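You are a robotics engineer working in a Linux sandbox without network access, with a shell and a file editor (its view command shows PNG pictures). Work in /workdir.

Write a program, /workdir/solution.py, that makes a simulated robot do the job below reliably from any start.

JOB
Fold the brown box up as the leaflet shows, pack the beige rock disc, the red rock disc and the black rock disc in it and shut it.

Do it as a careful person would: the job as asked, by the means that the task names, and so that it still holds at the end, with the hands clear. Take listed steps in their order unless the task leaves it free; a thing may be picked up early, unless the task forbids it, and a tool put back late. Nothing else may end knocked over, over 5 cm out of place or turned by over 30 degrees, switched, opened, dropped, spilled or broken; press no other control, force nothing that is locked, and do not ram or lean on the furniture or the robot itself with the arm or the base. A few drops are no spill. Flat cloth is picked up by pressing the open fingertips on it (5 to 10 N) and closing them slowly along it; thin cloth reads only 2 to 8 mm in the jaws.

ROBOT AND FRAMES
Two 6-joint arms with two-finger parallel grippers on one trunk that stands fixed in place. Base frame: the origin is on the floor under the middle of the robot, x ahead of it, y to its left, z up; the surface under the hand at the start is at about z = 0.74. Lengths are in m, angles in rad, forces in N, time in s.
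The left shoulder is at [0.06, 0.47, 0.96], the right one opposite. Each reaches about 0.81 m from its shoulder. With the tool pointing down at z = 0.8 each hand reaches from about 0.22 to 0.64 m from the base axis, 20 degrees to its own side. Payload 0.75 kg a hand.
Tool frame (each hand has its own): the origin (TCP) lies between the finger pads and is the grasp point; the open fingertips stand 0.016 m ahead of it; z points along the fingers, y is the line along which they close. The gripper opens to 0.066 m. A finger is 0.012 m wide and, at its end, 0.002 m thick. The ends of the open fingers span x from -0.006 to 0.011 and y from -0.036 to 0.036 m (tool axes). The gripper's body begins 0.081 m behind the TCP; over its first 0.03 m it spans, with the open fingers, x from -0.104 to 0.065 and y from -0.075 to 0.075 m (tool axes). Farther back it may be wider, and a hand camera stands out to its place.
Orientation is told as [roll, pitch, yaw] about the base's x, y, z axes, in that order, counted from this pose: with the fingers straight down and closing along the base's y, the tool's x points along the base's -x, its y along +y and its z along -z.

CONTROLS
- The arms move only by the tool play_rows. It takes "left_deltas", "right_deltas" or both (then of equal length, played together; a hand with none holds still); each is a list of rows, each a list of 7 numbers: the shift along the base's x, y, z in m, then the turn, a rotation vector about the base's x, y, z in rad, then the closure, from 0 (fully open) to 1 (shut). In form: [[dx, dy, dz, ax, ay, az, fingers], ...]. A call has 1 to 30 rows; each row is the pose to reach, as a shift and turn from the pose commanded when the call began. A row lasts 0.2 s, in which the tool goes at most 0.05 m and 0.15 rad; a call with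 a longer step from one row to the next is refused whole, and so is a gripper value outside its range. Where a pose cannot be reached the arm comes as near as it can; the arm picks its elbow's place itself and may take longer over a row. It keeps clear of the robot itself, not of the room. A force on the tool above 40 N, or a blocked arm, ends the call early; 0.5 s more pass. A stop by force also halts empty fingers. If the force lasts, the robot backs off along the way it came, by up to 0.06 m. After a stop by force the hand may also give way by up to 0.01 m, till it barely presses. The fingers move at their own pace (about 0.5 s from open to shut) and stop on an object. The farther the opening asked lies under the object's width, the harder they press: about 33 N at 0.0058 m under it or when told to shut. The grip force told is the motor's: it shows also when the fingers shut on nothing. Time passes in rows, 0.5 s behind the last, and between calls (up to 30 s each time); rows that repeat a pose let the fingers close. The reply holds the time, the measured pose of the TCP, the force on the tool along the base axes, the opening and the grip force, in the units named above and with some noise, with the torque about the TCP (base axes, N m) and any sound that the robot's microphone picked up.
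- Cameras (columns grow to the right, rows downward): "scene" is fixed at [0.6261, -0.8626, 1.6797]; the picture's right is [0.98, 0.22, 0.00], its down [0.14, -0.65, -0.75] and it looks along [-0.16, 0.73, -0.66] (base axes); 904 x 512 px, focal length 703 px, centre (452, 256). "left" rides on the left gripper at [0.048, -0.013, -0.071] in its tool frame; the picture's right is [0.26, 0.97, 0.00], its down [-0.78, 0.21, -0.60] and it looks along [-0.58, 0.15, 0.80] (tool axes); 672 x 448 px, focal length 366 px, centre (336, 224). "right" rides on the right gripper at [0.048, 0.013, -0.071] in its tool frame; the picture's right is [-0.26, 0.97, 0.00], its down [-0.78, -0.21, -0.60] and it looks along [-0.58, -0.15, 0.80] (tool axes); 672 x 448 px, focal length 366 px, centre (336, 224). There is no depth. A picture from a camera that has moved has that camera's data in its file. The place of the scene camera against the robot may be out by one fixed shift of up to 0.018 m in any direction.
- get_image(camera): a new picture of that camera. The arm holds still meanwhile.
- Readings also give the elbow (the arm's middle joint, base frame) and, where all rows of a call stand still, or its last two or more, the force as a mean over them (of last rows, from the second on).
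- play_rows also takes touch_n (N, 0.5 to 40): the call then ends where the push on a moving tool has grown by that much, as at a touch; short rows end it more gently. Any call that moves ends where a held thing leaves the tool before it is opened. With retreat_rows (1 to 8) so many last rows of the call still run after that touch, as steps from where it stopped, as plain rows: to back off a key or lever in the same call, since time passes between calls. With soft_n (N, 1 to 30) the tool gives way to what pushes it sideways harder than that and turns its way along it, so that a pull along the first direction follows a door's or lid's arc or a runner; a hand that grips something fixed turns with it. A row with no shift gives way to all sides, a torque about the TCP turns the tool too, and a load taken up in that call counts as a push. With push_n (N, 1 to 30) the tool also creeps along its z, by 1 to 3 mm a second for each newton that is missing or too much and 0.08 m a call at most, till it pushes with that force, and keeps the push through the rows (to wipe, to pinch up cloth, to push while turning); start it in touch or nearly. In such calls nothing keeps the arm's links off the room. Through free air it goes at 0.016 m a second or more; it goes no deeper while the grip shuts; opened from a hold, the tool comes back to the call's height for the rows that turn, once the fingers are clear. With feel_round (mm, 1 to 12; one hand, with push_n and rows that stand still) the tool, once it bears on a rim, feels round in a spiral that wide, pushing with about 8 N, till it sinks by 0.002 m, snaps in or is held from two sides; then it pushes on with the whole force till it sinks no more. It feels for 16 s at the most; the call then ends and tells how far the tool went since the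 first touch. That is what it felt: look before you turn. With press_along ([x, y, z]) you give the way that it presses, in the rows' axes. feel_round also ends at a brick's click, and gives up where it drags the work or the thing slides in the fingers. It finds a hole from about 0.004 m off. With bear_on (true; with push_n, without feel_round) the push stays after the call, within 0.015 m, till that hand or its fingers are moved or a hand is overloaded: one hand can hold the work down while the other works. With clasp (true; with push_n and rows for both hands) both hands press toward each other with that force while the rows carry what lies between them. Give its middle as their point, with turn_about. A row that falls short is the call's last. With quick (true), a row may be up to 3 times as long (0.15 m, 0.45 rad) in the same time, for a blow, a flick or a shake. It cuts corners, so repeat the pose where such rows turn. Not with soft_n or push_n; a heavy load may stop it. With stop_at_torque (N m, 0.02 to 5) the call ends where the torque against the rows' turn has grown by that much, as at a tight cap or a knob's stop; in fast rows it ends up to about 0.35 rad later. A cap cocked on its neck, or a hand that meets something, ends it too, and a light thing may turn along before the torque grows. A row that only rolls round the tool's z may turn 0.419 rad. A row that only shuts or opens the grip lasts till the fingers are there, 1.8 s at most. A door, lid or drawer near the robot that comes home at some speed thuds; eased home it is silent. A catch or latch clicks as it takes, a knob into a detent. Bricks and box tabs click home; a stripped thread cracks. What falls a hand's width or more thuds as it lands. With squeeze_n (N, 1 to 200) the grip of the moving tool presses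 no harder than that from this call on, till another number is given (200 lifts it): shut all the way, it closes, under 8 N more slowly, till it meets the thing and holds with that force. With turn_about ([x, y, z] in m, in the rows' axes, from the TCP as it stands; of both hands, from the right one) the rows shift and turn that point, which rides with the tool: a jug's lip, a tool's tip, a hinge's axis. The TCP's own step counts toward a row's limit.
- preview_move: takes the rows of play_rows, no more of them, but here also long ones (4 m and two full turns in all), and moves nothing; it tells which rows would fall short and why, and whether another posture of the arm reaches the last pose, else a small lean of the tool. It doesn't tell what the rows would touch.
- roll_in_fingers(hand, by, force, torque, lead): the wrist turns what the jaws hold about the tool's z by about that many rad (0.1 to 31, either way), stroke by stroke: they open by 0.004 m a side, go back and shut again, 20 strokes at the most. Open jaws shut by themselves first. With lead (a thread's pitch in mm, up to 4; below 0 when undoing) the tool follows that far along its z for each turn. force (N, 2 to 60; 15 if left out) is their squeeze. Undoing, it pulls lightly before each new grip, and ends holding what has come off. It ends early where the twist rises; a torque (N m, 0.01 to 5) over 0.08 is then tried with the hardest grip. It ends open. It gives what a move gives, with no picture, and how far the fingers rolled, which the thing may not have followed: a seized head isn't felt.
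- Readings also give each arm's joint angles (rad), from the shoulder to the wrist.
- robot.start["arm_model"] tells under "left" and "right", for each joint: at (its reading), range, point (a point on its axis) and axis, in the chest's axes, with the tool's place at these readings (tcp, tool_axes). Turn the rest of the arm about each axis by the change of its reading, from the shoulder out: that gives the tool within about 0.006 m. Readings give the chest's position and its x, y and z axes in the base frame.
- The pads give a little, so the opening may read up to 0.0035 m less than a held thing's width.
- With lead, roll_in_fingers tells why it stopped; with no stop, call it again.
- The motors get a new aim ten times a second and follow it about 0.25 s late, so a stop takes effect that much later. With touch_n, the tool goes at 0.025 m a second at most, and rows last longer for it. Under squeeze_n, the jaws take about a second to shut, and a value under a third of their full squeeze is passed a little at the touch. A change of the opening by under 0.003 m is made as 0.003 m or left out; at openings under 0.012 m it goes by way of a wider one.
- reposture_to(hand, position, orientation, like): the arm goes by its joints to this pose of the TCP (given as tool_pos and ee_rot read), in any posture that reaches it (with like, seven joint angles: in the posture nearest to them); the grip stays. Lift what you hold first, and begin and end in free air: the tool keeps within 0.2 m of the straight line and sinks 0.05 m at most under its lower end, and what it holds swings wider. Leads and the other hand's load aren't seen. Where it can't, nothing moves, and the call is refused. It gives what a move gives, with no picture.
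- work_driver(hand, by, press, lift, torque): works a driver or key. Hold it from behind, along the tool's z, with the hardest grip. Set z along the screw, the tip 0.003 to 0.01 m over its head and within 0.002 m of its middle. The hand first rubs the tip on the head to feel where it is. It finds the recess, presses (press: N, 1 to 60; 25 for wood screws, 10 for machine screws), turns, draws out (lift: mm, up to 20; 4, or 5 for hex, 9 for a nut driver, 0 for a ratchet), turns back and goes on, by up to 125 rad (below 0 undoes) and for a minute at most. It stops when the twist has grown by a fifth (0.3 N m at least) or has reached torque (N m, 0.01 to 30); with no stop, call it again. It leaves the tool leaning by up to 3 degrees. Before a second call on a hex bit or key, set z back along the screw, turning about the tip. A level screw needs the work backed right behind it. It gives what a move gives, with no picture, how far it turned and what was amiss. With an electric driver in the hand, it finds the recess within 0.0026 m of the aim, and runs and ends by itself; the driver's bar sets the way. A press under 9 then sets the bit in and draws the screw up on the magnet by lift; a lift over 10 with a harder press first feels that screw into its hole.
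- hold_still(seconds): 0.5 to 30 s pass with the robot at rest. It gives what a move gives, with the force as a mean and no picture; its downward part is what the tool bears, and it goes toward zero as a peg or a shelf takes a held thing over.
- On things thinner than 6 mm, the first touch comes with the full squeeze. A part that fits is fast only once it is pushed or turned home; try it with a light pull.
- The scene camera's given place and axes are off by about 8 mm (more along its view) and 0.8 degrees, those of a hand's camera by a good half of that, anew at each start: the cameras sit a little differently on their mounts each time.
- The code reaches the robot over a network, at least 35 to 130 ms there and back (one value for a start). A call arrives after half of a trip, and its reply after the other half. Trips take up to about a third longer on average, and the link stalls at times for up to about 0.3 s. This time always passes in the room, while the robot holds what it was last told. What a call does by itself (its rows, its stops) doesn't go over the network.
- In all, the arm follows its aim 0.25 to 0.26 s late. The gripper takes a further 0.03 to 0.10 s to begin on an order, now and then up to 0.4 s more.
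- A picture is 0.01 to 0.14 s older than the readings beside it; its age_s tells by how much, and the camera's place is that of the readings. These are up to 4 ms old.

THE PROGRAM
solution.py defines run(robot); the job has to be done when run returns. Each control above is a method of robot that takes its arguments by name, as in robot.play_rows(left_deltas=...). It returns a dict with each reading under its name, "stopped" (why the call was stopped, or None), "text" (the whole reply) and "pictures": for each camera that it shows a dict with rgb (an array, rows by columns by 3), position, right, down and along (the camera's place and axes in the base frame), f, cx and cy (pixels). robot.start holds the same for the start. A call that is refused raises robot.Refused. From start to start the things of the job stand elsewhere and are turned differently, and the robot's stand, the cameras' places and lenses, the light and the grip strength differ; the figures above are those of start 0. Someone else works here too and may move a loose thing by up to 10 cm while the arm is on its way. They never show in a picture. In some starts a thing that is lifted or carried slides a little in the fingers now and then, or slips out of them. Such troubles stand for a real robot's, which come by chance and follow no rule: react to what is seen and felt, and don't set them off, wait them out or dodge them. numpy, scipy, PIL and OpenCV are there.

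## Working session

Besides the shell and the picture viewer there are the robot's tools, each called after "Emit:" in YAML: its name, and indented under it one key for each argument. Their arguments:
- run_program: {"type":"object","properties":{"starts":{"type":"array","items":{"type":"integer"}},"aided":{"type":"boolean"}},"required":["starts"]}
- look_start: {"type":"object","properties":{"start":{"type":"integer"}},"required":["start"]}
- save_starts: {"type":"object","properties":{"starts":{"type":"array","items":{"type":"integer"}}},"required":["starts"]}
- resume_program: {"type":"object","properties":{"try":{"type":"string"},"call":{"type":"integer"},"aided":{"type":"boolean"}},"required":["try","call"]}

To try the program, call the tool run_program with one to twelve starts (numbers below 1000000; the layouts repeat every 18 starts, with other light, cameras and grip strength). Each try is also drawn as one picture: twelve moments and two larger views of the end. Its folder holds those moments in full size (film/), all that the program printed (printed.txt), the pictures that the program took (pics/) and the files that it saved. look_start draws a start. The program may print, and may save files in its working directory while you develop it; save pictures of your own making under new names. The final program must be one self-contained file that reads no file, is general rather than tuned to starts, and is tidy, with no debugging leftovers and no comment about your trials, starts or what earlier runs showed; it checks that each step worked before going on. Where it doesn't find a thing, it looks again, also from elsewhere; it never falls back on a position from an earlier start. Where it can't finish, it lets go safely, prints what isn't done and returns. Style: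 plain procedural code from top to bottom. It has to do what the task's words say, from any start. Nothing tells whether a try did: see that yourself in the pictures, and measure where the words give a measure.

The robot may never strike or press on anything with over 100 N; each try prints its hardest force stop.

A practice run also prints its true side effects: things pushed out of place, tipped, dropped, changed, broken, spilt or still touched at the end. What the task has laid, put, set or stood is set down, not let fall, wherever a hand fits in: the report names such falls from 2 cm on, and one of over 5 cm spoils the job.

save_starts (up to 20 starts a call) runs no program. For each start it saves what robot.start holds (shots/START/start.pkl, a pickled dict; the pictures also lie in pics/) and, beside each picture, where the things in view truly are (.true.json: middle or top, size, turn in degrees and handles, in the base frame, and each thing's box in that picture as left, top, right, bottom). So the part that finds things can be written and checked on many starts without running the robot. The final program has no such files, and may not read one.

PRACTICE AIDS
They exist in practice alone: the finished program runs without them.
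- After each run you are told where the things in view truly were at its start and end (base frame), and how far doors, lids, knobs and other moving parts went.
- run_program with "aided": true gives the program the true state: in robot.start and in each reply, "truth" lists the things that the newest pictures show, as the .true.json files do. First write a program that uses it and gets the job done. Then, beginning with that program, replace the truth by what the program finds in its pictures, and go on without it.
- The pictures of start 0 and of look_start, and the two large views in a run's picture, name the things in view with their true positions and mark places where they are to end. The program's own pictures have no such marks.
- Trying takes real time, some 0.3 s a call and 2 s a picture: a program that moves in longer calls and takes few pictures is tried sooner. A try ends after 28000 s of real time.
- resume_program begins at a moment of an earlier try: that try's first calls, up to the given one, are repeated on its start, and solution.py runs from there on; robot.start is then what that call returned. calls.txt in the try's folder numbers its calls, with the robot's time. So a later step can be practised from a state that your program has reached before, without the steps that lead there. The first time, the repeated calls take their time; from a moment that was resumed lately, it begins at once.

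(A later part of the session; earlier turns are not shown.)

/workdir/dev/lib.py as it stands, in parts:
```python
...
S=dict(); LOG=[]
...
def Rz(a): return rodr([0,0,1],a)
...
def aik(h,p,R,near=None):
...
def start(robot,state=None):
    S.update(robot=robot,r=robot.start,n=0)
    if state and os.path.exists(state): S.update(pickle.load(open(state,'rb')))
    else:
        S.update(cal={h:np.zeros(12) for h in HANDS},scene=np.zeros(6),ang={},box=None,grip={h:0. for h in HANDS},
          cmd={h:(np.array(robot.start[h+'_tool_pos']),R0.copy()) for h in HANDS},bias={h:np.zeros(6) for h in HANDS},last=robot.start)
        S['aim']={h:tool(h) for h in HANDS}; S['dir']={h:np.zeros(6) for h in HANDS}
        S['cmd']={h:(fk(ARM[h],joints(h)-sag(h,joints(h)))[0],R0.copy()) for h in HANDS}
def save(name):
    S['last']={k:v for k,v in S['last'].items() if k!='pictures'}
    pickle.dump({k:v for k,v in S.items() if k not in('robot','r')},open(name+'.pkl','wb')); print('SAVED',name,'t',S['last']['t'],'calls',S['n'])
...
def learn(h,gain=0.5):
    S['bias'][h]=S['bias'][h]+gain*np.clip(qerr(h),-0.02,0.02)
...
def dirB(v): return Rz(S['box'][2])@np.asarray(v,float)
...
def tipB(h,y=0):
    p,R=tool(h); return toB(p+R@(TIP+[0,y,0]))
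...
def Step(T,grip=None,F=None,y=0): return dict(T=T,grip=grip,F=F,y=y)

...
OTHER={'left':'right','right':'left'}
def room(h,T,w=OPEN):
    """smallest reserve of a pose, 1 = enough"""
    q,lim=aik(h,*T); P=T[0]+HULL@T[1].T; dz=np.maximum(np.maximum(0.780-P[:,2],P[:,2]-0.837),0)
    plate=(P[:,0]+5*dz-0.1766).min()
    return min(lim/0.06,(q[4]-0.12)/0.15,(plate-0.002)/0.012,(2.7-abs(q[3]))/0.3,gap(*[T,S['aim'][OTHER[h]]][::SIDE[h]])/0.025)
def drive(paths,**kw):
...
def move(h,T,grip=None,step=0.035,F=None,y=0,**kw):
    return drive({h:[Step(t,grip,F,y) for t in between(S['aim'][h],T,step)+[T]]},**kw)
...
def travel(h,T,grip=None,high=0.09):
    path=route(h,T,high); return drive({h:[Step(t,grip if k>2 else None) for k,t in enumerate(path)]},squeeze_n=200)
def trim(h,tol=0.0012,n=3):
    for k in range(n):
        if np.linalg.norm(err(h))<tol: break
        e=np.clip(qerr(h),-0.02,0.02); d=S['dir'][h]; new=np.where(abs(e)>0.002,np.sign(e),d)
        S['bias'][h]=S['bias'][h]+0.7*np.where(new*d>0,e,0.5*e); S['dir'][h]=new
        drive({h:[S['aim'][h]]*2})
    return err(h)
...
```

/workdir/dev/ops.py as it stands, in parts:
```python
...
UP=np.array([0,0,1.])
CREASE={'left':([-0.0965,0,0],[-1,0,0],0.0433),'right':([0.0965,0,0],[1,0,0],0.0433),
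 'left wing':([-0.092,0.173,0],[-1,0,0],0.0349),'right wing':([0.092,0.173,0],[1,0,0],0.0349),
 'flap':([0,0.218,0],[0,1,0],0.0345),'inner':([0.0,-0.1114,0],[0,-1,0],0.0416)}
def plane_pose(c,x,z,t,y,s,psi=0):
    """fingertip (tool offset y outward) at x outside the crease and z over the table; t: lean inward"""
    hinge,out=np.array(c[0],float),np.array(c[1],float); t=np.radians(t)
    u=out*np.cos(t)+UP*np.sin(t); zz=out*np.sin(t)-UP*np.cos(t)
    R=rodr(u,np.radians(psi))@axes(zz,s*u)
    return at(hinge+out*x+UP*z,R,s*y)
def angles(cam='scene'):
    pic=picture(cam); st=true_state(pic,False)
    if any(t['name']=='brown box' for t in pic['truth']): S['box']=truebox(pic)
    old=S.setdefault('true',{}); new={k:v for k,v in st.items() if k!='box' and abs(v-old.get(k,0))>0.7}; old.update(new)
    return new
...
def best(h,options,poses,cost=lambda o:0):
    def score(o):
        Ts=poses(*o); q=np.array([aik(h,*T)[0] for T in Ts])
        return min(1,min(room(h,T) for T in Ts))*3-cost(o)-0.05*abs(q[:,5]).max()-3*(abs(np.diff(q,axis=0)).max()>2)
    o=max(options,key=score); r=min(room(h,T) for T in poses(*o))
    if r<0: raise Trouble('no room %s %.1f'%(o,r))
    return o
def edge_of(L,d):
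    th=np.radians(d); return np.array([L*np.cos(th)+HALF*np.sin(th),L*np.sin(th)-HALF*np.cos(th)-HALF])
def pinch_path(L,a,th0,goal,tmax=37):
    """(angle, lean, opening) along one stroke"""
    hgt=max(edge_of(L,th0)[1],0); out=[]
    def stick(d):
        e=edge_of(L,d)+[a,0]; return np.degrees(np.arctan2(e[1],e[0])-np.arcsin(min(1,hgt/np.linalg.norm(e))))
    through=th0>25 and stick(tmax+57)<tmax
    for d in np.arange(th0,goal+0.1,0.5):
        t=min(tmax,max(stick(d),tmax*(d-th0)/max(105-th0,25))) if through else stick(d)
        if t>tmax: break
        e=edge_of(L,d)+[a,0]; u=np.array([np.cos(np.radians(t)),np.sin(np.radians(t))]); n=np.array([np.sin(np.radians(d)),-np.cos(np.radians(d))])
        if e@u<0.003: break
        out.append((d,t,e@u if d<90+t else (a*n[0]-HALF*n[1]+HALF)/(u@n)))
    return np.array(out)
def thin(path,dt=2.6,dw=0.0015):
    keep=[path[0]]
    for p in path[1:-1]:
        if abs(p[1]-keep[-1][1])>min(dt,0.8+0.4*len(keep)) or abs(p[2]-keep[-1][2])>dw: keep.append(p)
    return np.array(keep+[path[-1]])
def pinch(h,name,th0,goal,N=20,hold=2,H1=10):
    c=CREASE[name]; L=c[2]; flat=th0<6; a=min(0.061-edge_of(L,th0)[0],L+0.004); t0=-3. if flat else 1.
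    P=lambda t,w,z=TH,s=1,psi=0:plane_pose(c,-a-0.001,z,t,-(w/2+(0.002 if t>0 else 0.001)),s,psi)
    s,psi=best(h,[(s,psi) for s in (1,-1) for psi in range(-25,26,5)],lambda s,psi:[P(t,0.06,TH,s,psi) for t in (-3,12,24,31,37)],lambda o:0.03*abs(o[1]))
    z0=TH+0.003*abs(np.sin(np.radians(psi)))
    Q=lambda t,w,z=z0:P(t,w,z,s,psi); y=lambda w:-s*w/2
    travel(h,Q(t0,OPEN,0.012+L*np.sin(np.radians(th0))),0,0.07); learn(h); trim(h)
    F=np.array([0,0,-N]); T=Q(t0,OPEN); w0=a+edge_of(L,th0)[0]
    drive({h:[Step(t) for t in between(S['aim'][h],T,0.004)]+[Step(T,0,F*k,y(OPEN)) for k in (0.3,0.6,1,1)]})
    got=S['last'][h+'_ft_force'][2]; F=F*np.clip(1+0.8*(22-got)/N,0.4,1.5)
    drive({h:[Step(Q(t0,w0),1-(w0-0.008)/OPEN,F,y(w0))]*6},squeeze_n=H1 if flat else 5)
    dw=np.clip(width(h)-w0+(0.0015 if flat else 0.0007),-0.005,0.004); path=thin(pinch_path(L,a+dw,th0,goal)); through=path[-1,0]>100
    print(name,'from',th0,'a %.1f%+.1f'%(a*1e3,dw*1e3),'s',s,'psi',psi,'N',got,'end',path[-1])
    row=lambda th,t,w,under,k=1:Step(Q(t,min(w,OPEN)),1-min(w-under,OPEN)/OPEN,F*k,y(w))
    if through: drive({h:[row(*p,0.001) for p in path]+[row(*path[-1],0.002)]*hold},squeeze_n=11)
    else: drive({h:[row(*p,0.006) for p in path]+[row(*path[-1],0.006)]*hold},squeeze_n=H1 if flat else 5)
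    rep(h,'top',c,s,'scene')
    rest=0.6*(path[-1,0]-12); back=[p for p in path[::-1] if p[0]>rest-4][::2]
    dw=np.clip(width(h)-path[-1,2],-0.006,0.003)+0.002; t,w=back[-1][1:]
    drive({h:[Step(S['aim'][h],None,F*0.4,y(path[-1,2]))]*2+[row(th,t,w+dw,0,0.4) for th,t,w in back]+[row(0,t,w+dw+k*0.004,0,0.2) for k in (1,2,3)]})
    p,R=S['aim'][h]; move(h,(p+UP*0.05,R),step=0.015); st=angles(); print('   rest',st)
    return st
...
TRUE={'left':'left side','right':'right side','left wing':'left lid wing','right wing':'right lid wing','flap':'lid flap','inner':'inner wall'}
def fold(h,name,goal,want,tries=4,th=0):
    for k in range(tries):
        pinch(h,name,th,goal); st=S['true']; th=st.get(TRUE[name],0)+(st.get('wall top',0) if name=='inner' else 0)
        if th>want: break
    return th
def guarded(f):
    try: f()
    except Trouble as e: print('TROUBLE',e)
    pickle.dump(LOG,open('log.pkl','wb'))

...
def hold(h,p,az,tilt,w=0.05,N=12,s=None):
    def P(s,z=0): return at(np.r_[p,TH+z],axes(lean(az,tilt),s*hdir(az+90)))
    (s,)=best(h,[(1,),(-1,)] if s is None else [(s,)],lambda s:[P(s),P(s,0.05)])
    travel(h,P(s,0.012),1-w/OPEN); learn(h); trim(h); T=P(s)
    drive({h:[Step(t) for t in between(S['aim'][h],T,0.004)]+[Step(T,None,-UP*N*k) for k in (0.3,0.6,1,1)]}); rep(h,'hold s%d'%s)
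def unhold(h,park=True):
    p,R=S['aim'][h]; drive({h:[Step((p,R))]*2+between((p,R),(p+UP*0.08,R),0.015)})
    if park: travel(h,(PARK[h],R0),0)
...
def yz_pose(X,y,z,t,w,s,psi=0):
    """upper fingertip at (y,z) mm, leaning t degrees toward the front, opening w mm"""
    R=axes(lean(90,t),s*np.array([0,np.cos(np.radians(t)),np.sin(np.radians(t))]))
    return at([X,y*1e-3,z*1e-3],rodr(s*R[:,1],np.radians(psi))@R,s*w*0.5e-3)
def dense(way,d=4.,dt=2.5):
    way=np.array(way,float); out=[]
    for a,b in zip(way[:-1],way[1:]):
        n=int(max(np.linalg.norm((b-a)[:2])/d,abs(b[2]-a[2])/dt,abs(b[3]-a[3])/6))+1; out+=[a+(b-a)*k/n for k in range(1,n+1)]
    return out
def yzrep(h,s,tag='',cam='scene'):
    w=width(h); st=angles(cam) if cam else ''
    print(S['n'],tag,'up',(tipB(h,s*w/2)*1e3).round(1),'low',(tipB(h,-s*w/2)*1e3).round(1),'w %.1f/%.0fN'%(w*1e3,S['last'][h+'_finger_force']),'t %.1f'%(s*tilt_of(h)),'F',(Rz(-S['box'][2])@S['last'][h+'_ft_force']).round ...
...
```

Emit:
resume_program:
  try: "runs/007_start17"
  call: 28
  aided: true

```text
start 17: the program ran to its end; ended at 157 s after 63 calls; force stops 0; side effects: disc box inner is still touched; picture: runs/035_start17/film.png
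truly, at the start (base frame, m): brown box middle [0.323, 0.096, 0.741], turned -53.0 degrees; rock disc middle [0.495, -0.156, 0.753], turned -60.0 degrees; brown box inside top [0.325, 0.097, 0.743], turned -53.0 degrees; rock disc middle [0.552, -0.099, 0.753], turned -45.0 degrees; rock disc middle [0.608, -0.043, 0.753], turned -30.0 degrees; brown box back wall middle [0.39, 0.147, 0.741], turned to -0.0 degrees (shut 90.0, open 0.0); brown box front wall middle [0.257, 0.046, 0.741], turned to -0.0 degrees (shut 90.0, open 0.0); brown box right side middle [0.395, 0.002, 0.741], turned to 0.0 degrees (shut 90.0, open 0.0); brown box wall top middle [0.237, 0.031, 0.741], turned to -0.0 degrees (shut 90.0, open 0.0); brown box right front ear middle [0.327, -0.049, 0.741], turned to -0.0 degrees (shut 90.0, open 0.0); brown box right back ear middle [0.461, 0.053, 0.741], turned to 0.0 degrees (shut 90.0, open 0.0); brown box left side middle [0.252, 0.19, 0.741], turned to 0.0 degrees (shut 90.0, open 0.0); brown box inner wall middle [0.218, 0.016, 0.741], turned to 0.0 degrees (shut 90.0, open 0.0); brown box lid middle [0.452, 0.194, 0.741], turned to -0.0 degrees (shut 90.0, open 0.0); brown box left back ear middle [0.318, 0.24, 0.741], turned to 0.0 degrees (shut 90.0, open 0.0); brown box left front ear middle [0.184, 0.138, 0.741], turned to -0.0 degrees (shut 90.0, open 0.0)
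truly, at the end (base frame, m): brown box middle [0.361, 0.118, 0.742], turned -39.0 degrees; rock disc middle [0.495, -0.156, 0.753], turned -60.0 degrees; brown box inside top [0.362, 0.119, 0.743], turned -39.0 degrees; rock disc middle [0.552, -0.099, 0.753], turned -45.0 degrees; rock disc middle [0.608, -0.043, 0.753], turned -30.0 degrees; brown box inner wall middle [0.276, 0.015, 0.741], turned to 0.3 degrees (shut 90.0, open 0.0); brown box wall top middle [0.292, 0.034, 0.741], turned to -0.2 degrees (shut 90.0, open 0.0); brown box front wall middle [0.308, 0.054, 0.742], turned to -0.0 degrees (shut 90.0, open 0.0); brown box right side middle [0.44, 0.052, 0.762], turned to 72.7 degrees (shut 90.0, open 0.0); brown box right front ear middle [0.386, -0.014, 0.762], turned to -1.3 degrees (shut 90.0, open 0.0); brown box right back ear middle [0.493, 0.116, 0.762], turned to -1.3 degrees (shut 90.0, open 0.0); brown box left front ear middle [0.228, 0.117, 0.762], turned to -0.9 degrees (shut 90.0, open 0.0); brown box back wall middle [0.414, 0.182, 0.742], turned to -0.1 degrees (shut 90.0, open 0.0); brown box left side middle [0.282, 0.183, 0.763], turned to 75.9 degrees (shut 90.0, open 0.0); brown box right lid wing middle [0.548, 0.176, 0.742], turned to 0.0 degrees (shut 90.0, open 0.0); brown box lid middle [0.463, 0.242, 0.742], turned to 0.0 degrees (shut 90.0, open 0.0)
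truly, parts that move: brown box back wall turns from 90 (shut) to 0 (open) degrees: -0 at the start, -0.1 to -0 on the way, -0.1 at the end; brown box front wall turns from 90 (shut) to 0 (open) degrees: -0 at the start, -0 to -0 on the way, -0 at the end; brown box right side turns from 90 (shut) to 0 (open) degrees: 0 at the start, 0 to 136.3 on the way, 72.7 at the end; brown box wall top turns from 90 (shut) to 0 (open) degrees: -0 at the start, -0.2 to -0 on the way, -0.2 at the end; brown box right front ear turns from 90 (shut) to 0 (open) degrees: -0 at the start, -1.9 to -0 on the way, -1.3 at the end; brown box right back ear turns from 90 (shut) to 0 (open) degrees: 0 at the start, -2 to 0 on the way, -1.3 at the end; brown box left side turns from 90 (shut) to 0 (open) degrees: 0 at the start, 0 to 141.8 on the way, 75.9 at the end; brown box inner wall turns from 90 (shut) to 0 (open) degrees: 0 at the start, 0 to 0.3 on the way, 0.3 at the end
{}
36 drag in [-148.5  143.9    3.1] out [-171.5  205.8    3. ] w 66.0/0N t -0.1 F [6. 1. 6.] [-13.  -2.   7.  -3.  -3.  -5.] 
dragged (90, 0) [-0.0346 -0.0084 -0.1995]
40 drag in [-114.1  140.5    3.1] out [-125.7  205.3    3. ] w 65.9/0N t -0.1 F [6. 0. 5.] [-13.  -2.   7.  -3.  -3.  13.] 
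dragged (90, 0) [-0.0148 -0.0044 -0.0768]
45 drag in [-113.2  139.2    2.8] out [-117.6  205.1    3.1] w 66.0/0N t 0.3 F [ 3. -2.  9.] [-13.   1.   0.  11.  -8. -12.] 
dragged (90, 0) [-0.0144 -0.0046 -0.079 ]
54 hold s1 in [  38.5 -113.1    6.8] out [  -6.8 -134.3    6.9] w 50.0/0N t 0.1 F [-0. -2. 22.] [  2.  11.   3.  33.  11. -33.] 
{} [ 0.3536  0.1256 -0.6375]
SAVED held t 81.0 calls 55
left from 0 a 17.7+0.6 s -1 psi 0 N 23.0 end [54.5    36.7206  0.0555]
63 top in [-15.7   3.3] out [26.9 34.8] w 53.0/8N t 36.5 F [-11.   3.  27.] [ 1.  2. -7.  4.  9.  1.] {'left side': 55.0}
   rest {'left side': 25.0}
SAVED left1 t 103.6 calls 66
70 swept in [-80.1  13.5] out [-14.1  14.5] w 66.0/1N t 0.9 F [-17.   2.  22.] [ -2.  14. -12.  -1. -19.  14.] {'left side': 141.8, 'left front ear': -9.0, 'left back ear': -9.1}
   moved [ 7.4    -8.     -2.9719]
   rest {'left side': 75.9, 'left front ear': -0.9, 'left back ear': -1.0}
right from 0 a 17.7-5.0 s -1 psi 10 N 30.9 end [50.     36.7706  0.0518]
80 top in [-10.4   4.3] out [26.8 32.3] w 46.6/3N t 37.0 F [ 5. -2.  9.] [ -7. -16.  25. -10. -10.   2.] {'right side': 47.2}
   rest {'right side': 20.4}
SAVED right1 t 139.7 calls 83
89 swept in [-89.   21.3] out [-24.7  23.4] w 64.3/2N t 1.9 F [4. 1. 4.] [ 3. 24.  0.  4.  9. -2.] {'right side': 136.3, 'right front ear': -1.9, 'right back ear': -2.0}
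   moved [0. 0. 0.]
   rest {'right side': 72.7}
SAVED sides t 156.4 calls 91
```

```bash
cd /workdir; cat > solution.py <<'E'
import sys; sys.path.insert(0,'/workdir/dev')
from ops import *
def job():
    h='right'; X=0.04; psi=20; s=1
    way=[(-165,8,45,0),(-160,2,45,0),(-150,2,45,0),(-143,10,45,0),(-134,22,45,0),(-127,37,45,0),(-117,51,45,0),(-105,62,45,0),(-90,68,45,0),(-75,69,45,0),(-64,66,45,0),(-61,62,48,44),(-55,56,48,39),(-48,47,42,35),(-42,36,30,33),(-43,25,18,25.5),(-48,18,10,17),(-54,15,8,8)]
    travel(h,yz_pose(X,*way[0],s,psi),1); learn(h); trim(h); yzrep(h,s,'start',None)
    for i,j in ((0,8),(8,10),(10,11),(11,12),(12,13),(13,14),(14,15),(15,16),(16,17)):
        rows=[Step(yz_pose(X,*p,s,psi),1-p[3]/66) for p in dense(way[i:j+1])]
        drive({h:rows+rows[-1:]},squeeze_n=20); yzrep(h,s,way[j])
    save('rolled')
def run(robot):
    start(robot,'/workdir/runs/032_start17/held.pkl'); guarded(job)
E
```

```text
(no output)
```

Emit:
resume_program:
  try: "runs/032_start17"
  call: 319
  aided: true

```text
start 17: the program ran to its end; ended at 599 s after 20 calls; force stops 0; side effects: disc box is still touched; disc box front is still touched; disc box inner is still touched; picture: runs/036_start17/film.png
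truly, at the start (base frame, m): brown box middle [0.323, 0.096, 0.741], turned -53.0 degrees; rock disc middle [0.495, -0.156, 0.753], turned -60.0 degrees; brown box inside top [0.325, 0.097, 0.743], turned -53.0 degrees; rock disc middle [0.552, -0.099, 0.753], turned -45.0 degrees; rock disc middle [0.608, -0.043, 0.753], turned -30.0 degrees; brown box back wall middle [0.39, 0.147, 0.741], turned to -0.0 degrees (shut 90.0, open 0.0); brown box front wall middle [0.257, 0.046, 0.741], turned to -0.0 degrees (shut 90.0, open 0.0); brown box right side middle [0.395, 0.002, 0.741], turned to 0.0 degrees (shut 90.0, open 0.0); brown box wall top middle [0.237, 0.031, 0.741], turned to -0.0 degrees (shut 90.0, open 0.0); brown box right front ear middle [0.327, -0.049, 0.741], turned to -0.0 degrees (shut 90.0, open 0.0); brown box right back ear middle [0.461, 0.053, 0.741], turned to 0.0 degrees (shut 90.0, open 0.0); brown box left side middle [0.252, 0.19, 0.741], turned to 0.0 degrees (shut 90.0, open 0.0); brown box inner wall middle [0.218, 0.016, 0.741], turned to 0.0 degrees (shut 90.0, open 0.0); brown box lid middle [0.452, 0.194, 0.741], turned to -0.0 degrees (shut 90.0, open 0.0); brown box left back ear middle [0.318, 0.24, 0.741], turned to 0.0 degrees (shut 90.0, open 0.0); brown box left front ear middle [0.184, 0.138, 0.741], turned to -0.0 degrees (shut 90.0, open 0.0)
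truly, at the end (base frame, m): brown box middle [0.357, 0.099, 0.741], turned -33.0 degrees; rock disc middle [0.495, -0.156, 0.753], turned -60.0 degrees; brown box inside top [0.358, 0.1, 0.743], turned -33.0 degrees; rock disc middle [0.552, -0.099, 0.753], turned -45.0 degrees; rock disc middle [0.608, -0.043, 0.753], turned -30.0 degrees; brown box wall top middle [0.333, 0.062, 0.783], turned to 61.0 degrees (shut 90.0, open 0.0); brown box inner wall middle [0.347, 0.082, 0.786], turned to 2.8 degrees (shut 90.0, open 0.0); brown box right front ear middle [0.418, 0.018, 0.767], turned to 149.9 degrees (shut 90.0, open 0.0); brown box front wall middle [0.328, 0.053, 0.762], turned to 109.0 degrees (shut 90.0, open 0.0); brown box back wall middle [0.403, 0.168, 0.741], turned to 0.0 degrees (shut 90.0, open 0.0); brown box left back ear middle [0.32, 0.198, 0.772], turned to 78.5 degrees (shut 90.0, open 0.0); brown box right side middle [0.447, 0.04, 0.761], turned to 61.3 degrees (shut 90.0, open 0.0); brown box left side middle [0.268, 0.157, 0.761], turned to 61.6 degrees (shut 90.0, open 0.0); brown box left front ear middle [0.259, 0.121, 0.767], turned to 150.1 degrees (shut 90.0, open 0.0); brown box right back ear middle [0.464, 0.105, 0.772], turned to 78.9 degrees (shut 90.0, open 0.0); brown box lid middle [0.445, 0.234, 0.742], turned to -0.0 degrees (shut 90.0, open 0.0)
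truly, parts that move: brown box back wall turns from 90 (shut) to 0 (open) degrees: -0 at the start, -0 to -0 on the way, 0 at the end; brown box front wall turns from 90 (shut) to 0 (open) degrees: -0 at the start, -0 to 109 on the way, 109 at the end; brown box right side turns from 90 (shut) to 0 (open) degrees: 0 at the start, 0 to 70.7 on the way, 61.3 at the end; brown box wall top turns from 90 (shut) to 0 (open) degrees: -0 at the start, -0 to 61 on the way, 61 at the end; brown box right front ear turns from 90 (shut) to 0 (open) degrees: -0 at the start, -0 to 151.7 on the way, 149.9 at the end; brown box right back ear turns from 90 (shut) to 0 (open) degrees: 0 at the start, 0 to 78.9 on the way, 78.9 at the end; brown box left side turns from 90 (shut) to 0 (open) degrees: 0 at the start, 0 to 75.3 on the way, 61.6 at the end; brown box inner wall turns from 90 (shut) to 0 (open) degrees: 0 at the start, -0.3 to 8.7 on the way, 2.8 at the end
320 start up [  39.5 -164.5    7.4] low [  39.5 -164.5    7.4] w 0.0/25N t 45.2 F [-1. -3.  4.] 
323 (-90, 68, 45, 0) up [ 40.  -91.1  67. ] low [ 40.  -91.1  67. ] w 0.0/26N t 44.9 F [ 1. -8.  3.] {'inner wall': 8.7, 'front wall': 47.1, 'left side': 74.1, 'left front ear': 72.8}
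325 (-64, 66, 45, 0) up [ 40.6 -64.9  66.4] low [ 40.6 -64.9  66.4] w 0.0/25N t 45.1 F [-0. -7.  4.] {'inner wall': 5.5, 'right front ear': 83.3, 'wall top': 31.1, 'front wall': 75.6, 'left side': 70.3, 'right side': 68.1}
327 (-61, 62, 48, 44) up [ 39.8 -58.9  65.7] low [ 40.1 -88.5  32.1] w 44.8/1N t 48.5 F [-0. -0.  5.] {'right front ear': 86.8, 'wall top': 29.9, 'inner wall': 4.7, 'front wall': 82.2}
329 (-55, 56, 48, 39) up [ 39.3 -52.1  61.6] low [ 39.5 -78.   31.8] w 39.4/1N t 49.0 F [-1. -7.  7.] {'right front ear': 97.4, 'front wall': 89.6}
331 (-48, 47, 42, 35) up [ 39.3 -43.6  57.1] low [ 39.4 -68.6  33.5] w 34.4/2N t 43.4 F [ 0. -6. 10.] {'right front ear': 113.8, 'wall top': 36.9, 'front wall': 97.6, 'inner wall': 5.6, 'left side': 69.5, 'left front ear': 114.8}
333 (-42, 36, 30, 33) up [ 39.7 -34.6  51.6] low [ 39.8 -63.9  33.2] w 34.6/3N t 32.1 F [-0. -5. 10.] {'wall top': 44.6, 'right front ear': 143.0, 'front wall': 105.9, 'inner wall': 6.7, 'right side': 65.8, 'left side': 66.0, 'left front ear': 143.3}
335 (-43, 25, 18, 25.5) up [ 39.7 -31.1  47. ] low [ 39.6 -55.5  37.6] w 26.2/3N t 21.1 F [-0. -3. 13.] {'wall top': 58.1, 'right front ear': 150.4, 'front wall': 108.5, 'right side': 63.1, 'left side': 63.4, 'left front ear': 150.5}
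337 (-48, 18, 10, 17) up [ 40.3 -31.1  46.8] low [ 40.1 -48.7  42.3] w 18.2/5N t 14.3 F [-1.  1. 16.] {'wall top': 61.0, 'left front ear': 152.0}
339 (-54, 15, 8, 8) up [ 39.  -37.   46.1] low [ 39.  -46.2  44.1] w 9.4/7N t 12.2 F [-0.  3. 18.] {'inner wall': 2.8, 'right side': 61.3, 'left side': 61.6, 'left front ear': 150.1}
SAVED rolled t 599.0 calls 339
```

```bash
cd /workdir; python - <<'E'
s=open('/workdir/dev/ops.py').read()
s=s.replace("'inner':([0.0,-0.1114,0],[0,-1,0],0.0416)","'inner':([0.0,-0.1055,0],[0,-1,0],0.0473)").replace("through=th0>25 and","through=th0>15 and")
s=s.replace("a=min(0.061-edge_of(L,th0)[0],L+0.004)","a=min(0.061-edge_of(L,th0)[0],L+0.004,0.040 if name=='inner' else 1)")
open('/workdir/dev/ops.py','w').write(s)
E
python - <<'E'
import sys; sys.path.insert(0,'/workdir/dev')
from ops import *
for th0 in (17,25,35,45):
    L=0.0473; a=min(0.061-edge_of(L,th0)[0],0.04); p=thin(pinch_path(L,a,th0,135)); print(th0,a,len(p),p[-1])
E
cat > solution.py <<'E'
import sys; sys.path.insert(0,'/workdir/dev')
from ops import *
def job():
    fold('left','inner',135,55,5,17.5); save('inner2')
def run(robot):
    start(robot,'/workdir/runs/031_start17/inner1.pkl'); guarded(job)
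E
```

```text
17 0.01538670182680886 16 [65.5    36.8324  0.0537]
25 0.017582237932903547 16 [76.5    36.9459  0.0506]
35 0.021508458937874328 16 [93.5    36.9706  0.0436]
45 0.026634610434333787 30 [135.      37.       0.0194]
```

Emit:
resume_program:
  try: "runs/031_start17"
  call: 307
  aided: true

```text
start 17: the program ran to its end; ended at 633 s after 49 calls; force stops 0; side effects: none; picture: runs/037_start17/film.png
truly, at the start (base frame, m): brown box middle [0.323, 0.096, 0.741], turned -53.0 degrees; rock disc middle [0.495, -0.156, 0.753], turned -60.0 degrees; brown box inside top [0.325, 0.097, 0.743], turned -53.0 degrees; rock disc middle [0.552, -0.099, 0.753], turned -45.0 degrees; rock disc middle [0.608, -0.043, 0.753], turned -30.0 degrees; brown box back wall middle [0.39, 0.147, 0.741], turned to -0.0 degrees (shut 90.0, open 0.0); brown box front wall middle [0.257, 0.046, 0.741], turned to -0.0 degrees (shut 90.0, open 0.0); brown box right side middle [0.395, 0.002, 0.741], turned to 0.0 degrees (shut 90.0, open 0.0); brown box wall top middle [0.237, 0.031, 0.741], turned to -0.0 degrees (shut 90.0, open 0.0); brown box right front ear middle [0.327, -0.049, 0.741], turned to -0.0 degrees (shut 90.0, open 0.0); brown box right back ear middle [0.461, 0.053, 0.741], turned to 0.0 degrees (shut 90.0, open 0.0); brown box left side middle [0.252, 0.19, 0.741], turned to 0.0 degrees (shut 90.0, open 0.0); brown box inner wall middle [0.218, 0.016, 0.741], turned to 0.0 degrees (shut 90.0, open 0.0); brown box lid middle [0.452, 0.194, 0.741], turned to -0.0 degrees (shut 90.0, open 0.0); brown box left back ear middle [0.318, 0.24, 0.741], turned to 0.0 degrees (shut 90.0, open 0.0); brown box left front ear middle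 [0.184, 0.138, 0.741], turned to -0.0 degrees (shut 90.0, open 0.0)
truly, at the end (base frame, m): brown box middle [0.41, 0.22, 0.742], turned -39.0 degrees; rock disc middle [0.495, -0.156, 0.753], turned -60.0 degrees; brown box inside top [0.411, 0.221, 0.743], turned -39.0 degrees; rock disc middle [0.552, -0.099, 0.753], turned -45.0 degrees; rock disc middle [0.608, -0.043, 0.753], turned -30.0 degrees; brown box inner wall middle [0.33, 0.12, 0.757], turned to 1.4 degrees (shut 90.0, open 0.0); brown box wall top middle [0.342, 0.136, 0.743], turned to 32.0 degrees (shut 90.0, open 0.0); brown box front wall middle [0.358, 0.155, 0.742], turned to -0.0 degrees (shut 90.0, open 0.0); brown box right front ear middle [0.431, 0.12, 0.77], turned to 74.9 degrees (shut 90.0, open 0.0); brown box left front ear middle [0.308, 0.215, 0.768], turned to 71.1 degrees (shut 90.0, open 0.0); brown box right side middle [0.491, 0.155, 0.762], turned to 70.8 degrees (shut 90.0, open 0.0); brown box left side middle [0.33, 0.283, 0.763], turned to 76.4 degrees (shut 90.0, open 0.0); brown box right back ear middle [0.512, 0.219, 0.77], turned to 78.6 degrees (shut 90.0, open 0.0); brown box left back ear middle [0.388, 0.318, 0.768], turned to 78.2 degrees (shut 90.0, open 0.0); brown box back wall middle [0.461, 0.285, 0.742], turned to -0.0 degrees (shut 90.0, open 0.0); brown box lid middle [0.51, 0.346, 0.741], turned to 0.0 degrees (shut 90.0, open 0.0)
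truly, parts that move: brown box back wall turns from 90 (shut) to 0 (open) degrees: -0 at the start, -0 to -0 on the way, -0 at the end; brown box front wall turns from 90 (shut) to 0 (open) degrees: -0 at the start, -0.1 to -0 on the way, -0 at the end; brown box right side turns from 90 (shut) to 0 (open) degrees: 0 at the start, 0 to 70.8 on the way, 70.8 at the end; brown box wall top turns from 90 (shut) to 0 (open) degrees: -0 at the start, -0 to 62.1 on the way, 32 at the end; brown box right front ear turns from 90 (shut) to 0 (open) degrees: -0 at the start, -0 to 75.3 on the way, 74.9 at the end; brown box right back ear turns from 90 (shut) to 0 (open) degrees: 0 at the start, 0 to 78.9 on the way, 78.6 at the end; brown box left side turns from 90 (shut) to 0 (open) degrees: 0 at the start, 0 to 76.4 on the way, 76.4 at the end; brown box inner wall turns from 90 (shut) to 0 (open) degrees: 0 at the start, -0.3 to 11.2 on the way, 1.4 at the end
inner from 17.5 a 15.5-5.0 s -1 psi 0 N 29.8 end [62.     36.7437  0.051 ]
313 top in [-4.8  3. ] out [32.1 30.2] w 45.8/0N t 36.4 F [-0. -0. 18.] [-11.  -5.   3.   9.   1.  -4.] {'inner wall': 11.2, 'wall top': 46.5}
   rest {'inner wall': 0.0, 'wall top': 18.9}
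inner from 18.9 a 15.8-1.4 s -1 psi 0 N 27.9 end [66.9    36.9325  0.0524]
323 top in [-7.2  2.9] out [30.7 30.9] w 47.2/0N t 36.4 F [-1. -0. 21.] [-10.   0.  -8.   2.  14.   1.] {'inner wall': 10.6, 'wall top': 50.1}
   rest {'inner wall': 0.2, 'wall top': 21.8}
inner from 22.0 a 16.7-3.5 s -1 psi 0 N 23.5 end [69.     36.7648  0.0505]
334 top in [-7.4  3.1] out [29.5 30.1] w 45.7/6N t 36.2 F [ 1. -3. 20.] [-15.   1.  -7.   6.  11.  -3.] {'inner wall': 10.9, 'wall top': 52.6}
   rest {'inner wall': 0.3, 'wall top': 26.0}
inner from 26.3 a 18.0-2.9 s -1 psi 0 N 29.3 end [75.8    36.9948  0.049 ]
345 top in [-8.7  3.1] out [26.9 29.3] w 44.2/3N t 36.3 F [-4. -0. 20.] [-12.  -1.  -1.  10.   9.  -1.] {'inner wall': 10.6, 'wall top': 58.9}
   rest {'inner wall': 0.9, 'wall top': 29.5}
inner from 30.4 a 19.5-3.7 s -1 psi 0 N 26.9 end [80.9    36.722   0.0468]
353 top in [-6.2  3.9] out [26.7 28.1] w 40.9/5N t 36.3 F [-3. -3. 19.] [-18.  -2.  -0.   6.   7.  -1.] {'inner wall': 10.3, 'wall top': 62.1, 'left back ear': 78.2}
   rest {'inner wall': 1.4, 'wall top': 32.0, 'left front ear': 71.1}
SAVED inner2 t 632.4 calls 356
```

```bash
cd /workdir; cat > solution.py <<'E'
import sys; sys.path.insert(0,'/workdir/dev')
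from ops import *
def test(h,name,H,D,t=-5,rise=0.008):
    c=CREASE[name]; L=c[2]; out=dirB(c[1])
    P=lambda x,z,s,psi:plane_pose(c,x,z+0.003*abs(np.sin(np.radians(psi))),t,OPEN/2,s,psi)
    s,psi=best(h,[(s,psi) for s in (1,-1) for psi in range(-25,26,5)],lambda s,psi:[P(L+0.006,0,s,psi),P(L+0.006,0.05,s,psi)],lambda o:0.03*abs(o[1]))
    Q=lambda x,z,Hk=0,Dk=0:Step(P(x,z,s,psi),0,-out*H*Hk-UP*D*Dk,s*OPEN/2)
    if S.get('at')!=name: travel(h,P(L+0.006,0.01,s,psi),0); learn(h); trim(h); S['at']=name
    else: move(h,P(L+0.006,0.01,s,psi))
    b0=S['box'].copy()
    drive({h:[Q(L+0.006,0.005),Q(L+0.006,0),Q(L+0.006,0,0,1),Q(L+0.006,0,0,1),Q(L+0.003,0,0,1),Q(L,0,0,1),Q(L,0,0.5,1),Q(L,0,1,1),Q(L,0,1,1)]}); a=tipB(h,s*OPEN/2); F=Rz(-S['box'][2])@S['last'][h+'_ft_force']
    drive({h:[Q(L,0,1,0.5),Q(L,0,1,0)]+[Q(np.sqrt(L*L-z*z),z,1,0) for z in np.linspace(0,rise,6)]+[Q(L-0.001,rise,1,0)]}); b=tipB(h,s*OPEN/2)
    angles(); print(name,H,D,'psi',psi,(a*1e3).round(1),F.round(0),(b*1e3).round(1),'ANGLE',S['true'].get(TRUE[name]),'moved',((S['box']-b0)*[1e3,1e3,57.3]).round(1))
    drive({h:[Q(L,rise,0.5),Q(L,rise),Q(L+0.003,rise),Q(L+0.006,rise)]})
def job():
    angles()
    for name in ('left','left wing','right'):
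        for H,D in ((2,5),(5,5),(9,5),(5,10),(2,10)):
            test('left',name,H,D)
def run(robot):
    start(robot,'/workdir/runs/035_start17/held.pkl'); guarded(job)
E
```

```text
(no output)
```

Emit:
resume_program:
  try: "runs/035_start17"
  call: 55
  aided: true

```text
start 17: the program ran to its end; ended at 96 s after 8 calls; force stops 0; side effects: disc box inner is still touched; picture: runs/038_start17/film.png
truly, at the start (base frame, m): brown box middle [0.323, 0.096, 0.741], turned -53.0 degrees; rock disc middle [0.495, -0.156, 0.753], turned -60.0 degrees; brown box inside top [0.325, 0.097, 0.743], turned -53.0 degrees; rock disc middle [0.552, -0.099, 0.753], turned -45.0 degrees; rock disc middle [0.608, -0.043, 0.753], turned -30.0 degrees; brown box back wall middle [0.39, 0.147, 0.741], turned to -0.0 degrees (shut 90.0, open 0.0); brown box front wall middle [0.257, 0.046, 0.741], turned to -0.0 degrees (shut 90.0, open 0.0); brown box right side middle [0.395, 0.002, 0.741], turned to 0.0 degrees (shut 90.0, open 0.0); brown box wall top middle [0.237, 0.031, 0.741], turned to -0.0 degrees (shut 90.0, open 0.0); brown box right front ear middle [0.327, -0.049, 0.741], turned to -0.0 degrees (shut 90.0, open 0.0); brown box right back ear middle [0.461, 0.053, 0.741], turned to 0.0 degrees (shut 90.0, open 0.0); brown box left side middle [0.252, 0.19, 0.741], turned to 0.0 degrees (shut 90.0, open 0.0); brown box inner wall middle [0.218, 0.016, 0.741], turned to 0.0 degrees (shut 90.0, open 0.0); brown box lid middle [0.452, 0.194, 0.741], turned to -0.0 degrees (shut 90.0, open 0.0); brown box left back ear middle [0.318, 0.24, 0.741], turned to 0.0 degrees (shut 90.0, open 0.0); brown box left front ear middle [0.184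, 0.138, 0.741], turned to -0.0 degrees (shut 90.0, open 0.0)
truly, at the end (base frame, m): brown box middle [0.356, 0.124, 0.742], turned -37.0 degrees; rock disc middle [0.495, -0.156, 0.753], turned -60.0 degrees; brown box inside top [0.357, 0.125, 0.743], turned -37.0 degrees; rock disc middle [0.552, -0.099, 0.753], turned -45.0 degrees; rock disc middle [0.608, -0.043, 0.753], turned -30.0 degrees; brown box left side middle [0.262, 0.195, 0.742], turned to 1.2 degrees (shut 90.0, open 0.0); brown box inner wall middle [0.276, 0.018, 0.741], turned to 0.2 degrees (shut 90.0, open 0.0); brown box wall top middle [0.29, 0.038, 0.741], turned to -0.1 degrees (shut 90.0, open 0.0); brown box front wall middle [0.306, 0.058, 0.742], turned to -0.1 degrees (shut 90.0, open 0.0); brown box left front ear middle [0.21, 0.127, 0.742], turned to 0.0 degrees (shut 90.0, open 0.0); brown box left back ear middle [0.312, 0.261, 0.742], turned to 0.0 degrees (shut 90.0, open 0.0); brown box right front ear middle [0.398, -0.015, 0.742], turned to 0.1 degrees (shut 90.0, open 0.0); brown box back wall middle [0.406, 0.19, 0.742], turned to -0.0 degrees (shut 90.0, open 0.0); brown box right side middle [0.45, 0.052, 0.742], turned to -0.0 degrees (shut 90.0, open 0.0); brown box left lid wing middle [0.369, 0.32, 0.742], turned to -0.0 degrees (shut 90.0, open 0.0); brown box lid middle [0.454, 0.252, 0.742], turned to 0.2 degrees (shut 90.0, open 0.0)
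truly, parts that move: brown box back wall turns from 90 (shut) to 0 (open) degrees: -0 at the start, -0.1 to -0 on the way, -0 at the end; brown box front wall turns from 90 (shut) to 0 (open) degrees: -0 at the start, -0.1 to -0 on the way, -0.1 at the end; brown box right side turns from 90 (shut) to 0 (open) degrees: 0 at the start, 0 to 0 on the way, -0 at the end; brown box wall top turns from 90 (shut) to 0 (open) degrees: -0 at the start, -0.1 to 0.3 on the way, -0.1 at the end; brown box right front ear turns from 90 (shut) to 0 (open) degrees: -0 at the start, -0 to 0.1 on the way, 0.1 at the end; brown box right back ear turns from 90 (shut) to 0 (open) degrees: 0 at the start, 0 to 0 on the way, 0 at the end; brown box left side turns from 90 (shut) to 0 (open) degrees: 0 at the start, 0 to 3.6 on the way, 1.2 at the end; brown box inner wall turns from 90 (shut) to 0 (open) degrees: 0 at the start, 0 to 0.7 on the way, 0.2 at the end
left 2 5 psi 5 [-146.1   -0.1    0.4] [-19.   5.  20.] [-138.4    0.9    5.4] ANGLE 3.6 moved [ 1.6 -1.6 -0.6]
TROUBLE out of reach left [0.2647 0.1938 0.7682] [ 0.9211  0.3786  2.1722  0.0401  0.5389 -3.1289] [ 0.9192  0.3788  2.1724  0.0479  0.5385 -3.0479]
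```

```bash
cd /workdir; python - <<'E'
s=open('/workdir/dev/lib.py').read()
s=s.replace("def room(h,T,w=OPEN):","def room(h,T): return min(rooms(h,T))\ndef rooms(h,T):").replace("    return min(lim/0.06,","    return (lim/0.06,")
open('/workdir/dev/lib.py','w').write(s)
E
python - <<'E'
import sys; sys.path.insert(0,'/workdir/dev')
from ops import *
S.update(pickle.load(open('/workdir/runs/035_start17/held.pkl','rb')))
for name in ('left','right','left wing','right wing'):
  c=CREASE[name]
  for s in (1,-1):
    for psi in (-10,0,10):
        T=plane_pose(c,c[2]+0.006,0,-5,OPEN/2,s,psi); print(name,s,psi,np.round(rooms('left',T),1),aik('left',*T)[0].round(2))
E
```

```text
left 1 -10 [12.6  3.1  0.2  7.8  4.7] [ 1.05  0.43  2.15 -0.36  0.58  2.3 ]
left 1 0 [13.8  2.3  0.9  8.8  5.3] [ 0.95  0.39  2.21 -0.06  0.46  1.93]
left 1 10 [13.9  2.   1.7  7.7  5.9] [0.83 0.39 2.24 0.39 0.42 1.41]
left -1 -10 [13.1  3.1 -0.1  7.8  3.9] [ 1.07  0.43  2.14 -0.36  0.59 -0.83]
left -1 0 [13.8  2.3  0.6  8.8  4.1] [ 0.96  0.4   2.2  -0.06  0.47 -1.19]
left -1 10 [13.9  2.   1.4  7.7  4.6] [ 0.85  0.39  2.24  0.38  0.42 -1.7 ]
right 1 -10 [ 2.5  8.  18.8  8.4  2.6] [ 0.75  1.07  0.82  0.19  1.32 -1.5 ]
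right 1 0 [ 2.   8.3 18.   8.9  1.6] [ 0.82  1.1   0.76  0.02  1.37 -1.39]
right 1 10 [ 1.1  8.9 16.   8.5  0.6] [ 0.88  1.16  0.66 -0.15  1.46 -1.31]
right -1 -10 [ 2.5  8.  19.1  8.4  3.9] [0.74 1.07 0.83 0.19 1.31 1.63]
right -1 0 [ 2.1  8.3 18.3  8.9  3.2] [0.81 1.1  0.77 0.02 1.36 1.74]
right -1 10 [ 1.3  8.9 16.3  8.5  2.5] [ 0.87  1.15  0.67 -0.15  1.45  1.83]
left wing 1 -10 [13.7  2.2  9.6  7.7 10.1] [ 0.52  0.4   2.21 -0.38  0.46  1.8 ]
left wing 1 0 [13.7  2.3 10.4  8.9 10.7] [0.41 0.4  2.18 0.04 0.47 1.31]
left wing 1 10 [13.1  3.  11.2  7.8 11.3] [0.3  0.43 2.14 0.36 0.57 0.92]
left wing -1 -10 [13.7  2.2  9.3  7.7  7.9] [ 0.54  0.4   2.21 -0.38  0.46 -1.32]
left wing -1 0 [13.7  2.3 10.1  8.9  8.6] [ 0.43  0.4   2.19  0.04  0.47 -1.81]
left wing -1 10 [13.2  3.  10.9  7.8  9.5] [ 0.32  0.43  2.15  0.36  0.57 -2.2 ]
right wing 1 -10 [ 3.1  8.1 26.5  8.5  8.5] [ 0.45  1.04  0.89  0.16  1.33 -1.8 ]
right wing 1 0 [ 3.6  7.7 25.8  9.   7.6] [ 0.52  1.01  0.94 -0.01  1.28 -1.69]
right wing 1 10 [ 3.7  7.5 23.7  8.4  6.7] [ 0.58  1.    0.98 -0.19  1.25 -1.57]
right wing -1 -10 [ 2.9  8.1 26.8  8.5 10.2] [0.44 1.05 0.88 0.16 1.34 1.34]
right wing -1 0 [ 3.5  7.7 26.1  9.   9.4] [ 0.51  1.01  0.94 -0.01  1.28  1.44]
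right wing -1 10 [ 3.7  7.5 24.   8.4  8.7] [ 0.57  1.    0.97 -0.19  1.25  1.57]
```

```bash
cd /workdir; python - <<'E'
s=open('solution.py').read()
s=s.replace("    Q=lambda x,z,Hk=0","    s,psi=S.setdefault('opt'+name,(s,psi))\n    Q=lambda x,z,Hk=0")
s=s.replace("for H,D in ((2,5),(5,5),(9,5),(5,10),(2,10))","for H,D in ((3,2),(6,2),(10,2),(6,6),(10,6))").replace("Q(L+0.006,0.005),Q(L+0.006,0),Q(L+0.006,0,0,1),Q(L+0.006,0,0,1),Q(L+0.003,0,0,1)","Q(L+0.005,0.005),Q(L+0.004,0),Q(L+0.004,0,0,1),Q(L+0.004,0,0,1),Q(L+0.002,0,0,1)")
open('solution.py','w').write(s)
E
```

```text
(no output)
```

Emit:
resume_program:
  try: "runs/035_start17"
  call: 55
  aided: true

```text
start 17: the program ran to its end; ended at 174 s after 55 calls; force stops 0; side effects: disc box front is still touched; disc box roll is still touched; disc box inner is still touched; picture: runs/039_start17/film.png
truly, at the start (base frame, m): brown box middle [0.323, 0.096, 0.741], turned -53.0 degrees; rock disc middle [0.495, -0.156, 0.753], turned -60.0 degrees; brown box inside top [0.325, 0.097, 0.743], turned -53.0 degrees; rock disc middle [0.552, -0.099, 0.753], turned -45.0 degrees; rock disc middle [0.608, -0.043, 0.753], turned -30.0 degrees; brown box back wall middle [0.39, 0.147, 0.741], turned to -0.0 degrees (shut 90.0, open 0.0); brown box front wall middle [0.257, 0.046, 0.741], turned to -0.0 degrees (shut 90.0, open 0.0); brown box right side middle [0.395, 0.002, 0.741], turned to 0.0 degrees (shut 90.0, open 0.0); brown box wall top middle [0.237, 0.031, 0.741], turned to -0.0 degrees (shut 90.0, open 0.0); brown box right front ear middle [0.327, -0.049, 0.741], turned to -0.0 degrees (shut 90.0, open 0.0); brown box right back ear middle [0.461, 0.053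, 0.741], turned to 0.0 degrees (shut 90.0, open 0.0); brown box left side middle [0.252, 0.19, 0.741], turned to 0.0 degrees (shut 90.0, open 0.0); brown box inner wall middle [0.218, 0.016, 0.741], turned to 0.0 degrees (shut 90.0, open 0.0); brown box lid middle [0.452, 0.194, 0.741], turned to -0.0 degrees (shut 90.0, open 0.0); brown box left back ear middle [0.318, 0.24, 0.741], turned to 0.0 degrees (shut 90.0, open 0.0); brown box left front ear middle [0.184, 0.138, 0.741], turned to -0.0 degrees (shut 90.0, open 0.0)
truly, at the end (base frame, m): brown box middle [0.408, 0.047, 0.745], turned -64.0 degrees; rock disc middle [0.495, -0.156, 0.753], turned -60.0 degrees; brown box inside top [0.41, 0.048, 0.746], turned -64.0 degrees; rock disc middle [0.552, -0.1, 0.753], turned -45.0 degrees; rock disc middle [0.609, -0.044, 0.753], turned -30.0 degrees; brown box left lid wing middle [0.508, 0.216, 0.751], turned to 0.6 degrees (shut 90.0, open 0.0); brown box inner wall middle [0.289, -0.011, 0.741], turned to -0.0 degrees (shut 90.0, open 0.0); brown box wall top middle [0.311, -0.001, 0.741], turned to 1.0 degrees (shut 90.0, open 0.0); brown box front wall middle [0.334, 0.01, 0.742], turned to 1.5 degrees (shut 90.0, open 0.0); brown box left back ear middle [0.431, 0.189, 0.749], turned to -0.0 degrees (shut 90.0, open 0.0); brown box lid middle [0.553, 0.118, 0.75], turned to 0.1 degrees (shut 90.0, open 0.0); brown box left front ear middle [0.28, 0.115, 0.742], turned to 1.5 degrees (shut 90.0, open 0.0); brown box lid flap middle [0.619, 0.15, 0.753], turned to 0.1 degrees (shut 90.0, open 0.0); brown box back wall middle [0.483, 0.084, 0.748], turned to -0.8 degrees (shut 90.0, open 0.0); brown box right front ear middle [0.384, -0.097, 0.742],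 turned to 1.5 degrees (shut 90.0, open 0.0); brown box left side middle [0.356, 0.153, 0.745], turned to 1.0 degrees (shut 90.0, open 0.0)
truly, parts that move: brown box back wall turns from 90 (shut) to 0 (open) degrees: -0 at the start, -0.8 to 2.1 on the way, -0.8 at the end; brown box front wall turns from 90 (shut) to 0 (open) degrees: -0 at the start, -0.2 to 1.5 on the way, 1.5 at the end; brown box right side turns from 90 (shut) to 0 (open) degrees: 0 at the start, 0 to 0 on the way, 0 at the end; brown box wall top turns from 90 (shut) to 0 (open) degrees: -0 at the start, -0.2 to 2.1 on the way, 1 at the end; brown box right front ear turns from 90 (shut) to 0 (open) degrees: -0 at the start, -0 to 1.5 on the way, 1.5 at the end; brown box right back ear turns from 90 (shut) to 0 (open) degrees: 0 at the start, 0 to 0 on the way, 0 at the end; brown box left side turns from 90 (shut) to 0 (open) degrees: 0 at the start, 0 to 4.9 on the way, 1 at the end; brown box inner wall turns from 90 (shut) to 0 (open) degrees: 0 at the start, -0.1 to 0.2 on the way, -0 at the end
left 3 2 psi 5 [-137.     0.8    1. ] [-7.  2.  1.] [-128.7    0.1    9.7] ANGLE 0.9 moved [ 5.2 -3.8 -1.8]
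left 6 2 psi 5 [-136.4   -0.1    1.5] [-11.   4.   1.] [-123.7    3.     9.9] ANGLE 0.9 moved [  9.2 -11.8  -3.3]
left 10 2 psi 5 [-113.     3.5    6.9] [-0.  0. -2.] [-112.8    2.8   14.6] ANGLE 0.9 moved [ 13.6 -14.8  -4.8]
left 6 6 psi 5 [-135.8    2.2    0.6] [-12.   1.   8.] [-129.8    4.7    7. ] ANGLE 4.9 moved [ 5.8 -9.4 -3.1]
left 10 6 psi 5 [-126.4    2.3    2.8] [-8.  0. -1.] [-116.7    2.4   13.7] ANGLE 1.0 moved [  9.2 -13.2  -3.9]
left wing 3 2 psi 0 [-124.4  174.8    0.6] [-4. -0.  1.] [-122.6  175.     7. ] ANGLE None moved [ 1.4 -2.  -1.1]
left wing 6 2 psi 0 [-121.2  175.2    2. ] [-4.  2. -3.] [-117.4  176.2   10.2] ANGLE None moved [ 2.6 -4.7 -1.8]
left wing 10 2 psi 0 [-102.   160.7    6.5] [ 4.  2. -3.] [-101.1  160.8   13. ] ANGLE None moved [ 1.5 -2.8 -1.5]
left wing 6 6 psi 0 [-123.9  175.2   -0. ] [-3.  2.  1.] [-116.8  176.3   10.9] ANGLE None moved [ 2.9 -5.1 -1.7]
left wing 10 6 psi 0 [-113.6  172.3    3.2] [-4.  3. -2.] [-110.5  172.7   11.8] ANGLE None moved [ 2.  -7.9 -3.4]
TROUBLE no room (1, 25) -9.5
```

```bash
cd /workdir; cat >> dev/ops.py <<'E'
def trace(h,way,cuts,X=0.04,s=1,psi=20,cam='scene',**kw):
    i=0
    for j in cuts:
        rows=[Step(yz_pose(X,*p,s,psi),1-p[3]/66) for p in dense(way[i:j+1])]; i=j
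        drive({h:rows+rows[-1:]},**kw); yzrep(h,s,np.round(way[j]),cam)
def prefold(goal=132):
    h='right'; hold('left',[-0.012,-0.076],-90,38,0.0,20,None)
    arc=lambda D,r:(-105-r*np.cos(np.radians(D))-1.3*np.sin(np.radians(D)),1.3+r*np.sin(np.radians(D))-1.3*np.cos(np.radians(D)),45,0)
    way=[(-165,8,45,0),(-160,2,45,0),(-150,2,45,0),(-143,9,45,0),(-133,19,45,0)]+[arc(D,r) for D,r in ((55,32),(70,32),(90,33),(110,34),(goal,35))]
    back=[arc(D,34) for D in (110,90,70,55)]+[(-135,35,45,0),(-140,60,45,0)]
    travel(h,yz_pose(0.05,*way[0],1,20),1); learn(h); trim(h)
    trace(h,way+back,(7,9,15),0.05,squeeze_n=20); unhold('left',False)
E
cat > solution.py <<'E'
import sys; sys.path.insert(0,'/workdir/dev')
from ops import *
def job():
    unhold('left',False); prefold(); hold('left',[-0.015,0.015],-80,25,0.04,20,None); print(angles()); save('pre')
    h='right'
    way=[(-140,40,45,0),(-122,32,45,0),(-108,42,45,0),(-92,52,45,0),(-76,58,45,0),(-62,59,45,0),(-54,56,48,42),(-46,49,42,37),(-41,37,30,34),(-43,25,18,25.5),(-48,18,10,17),(-54,15,8,8)]
    move(h,yz_pose(0.04,*way[0],1,20)); trace(h,way,(3,4,5,6,7,8,9,10,11),squeeze_n=20)
    save('rolled')
def run(robot):
    start(robot,'/workdir/runs/032_start17/held.pkl'); guarded(job)
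E
```

```text
(no output)
```

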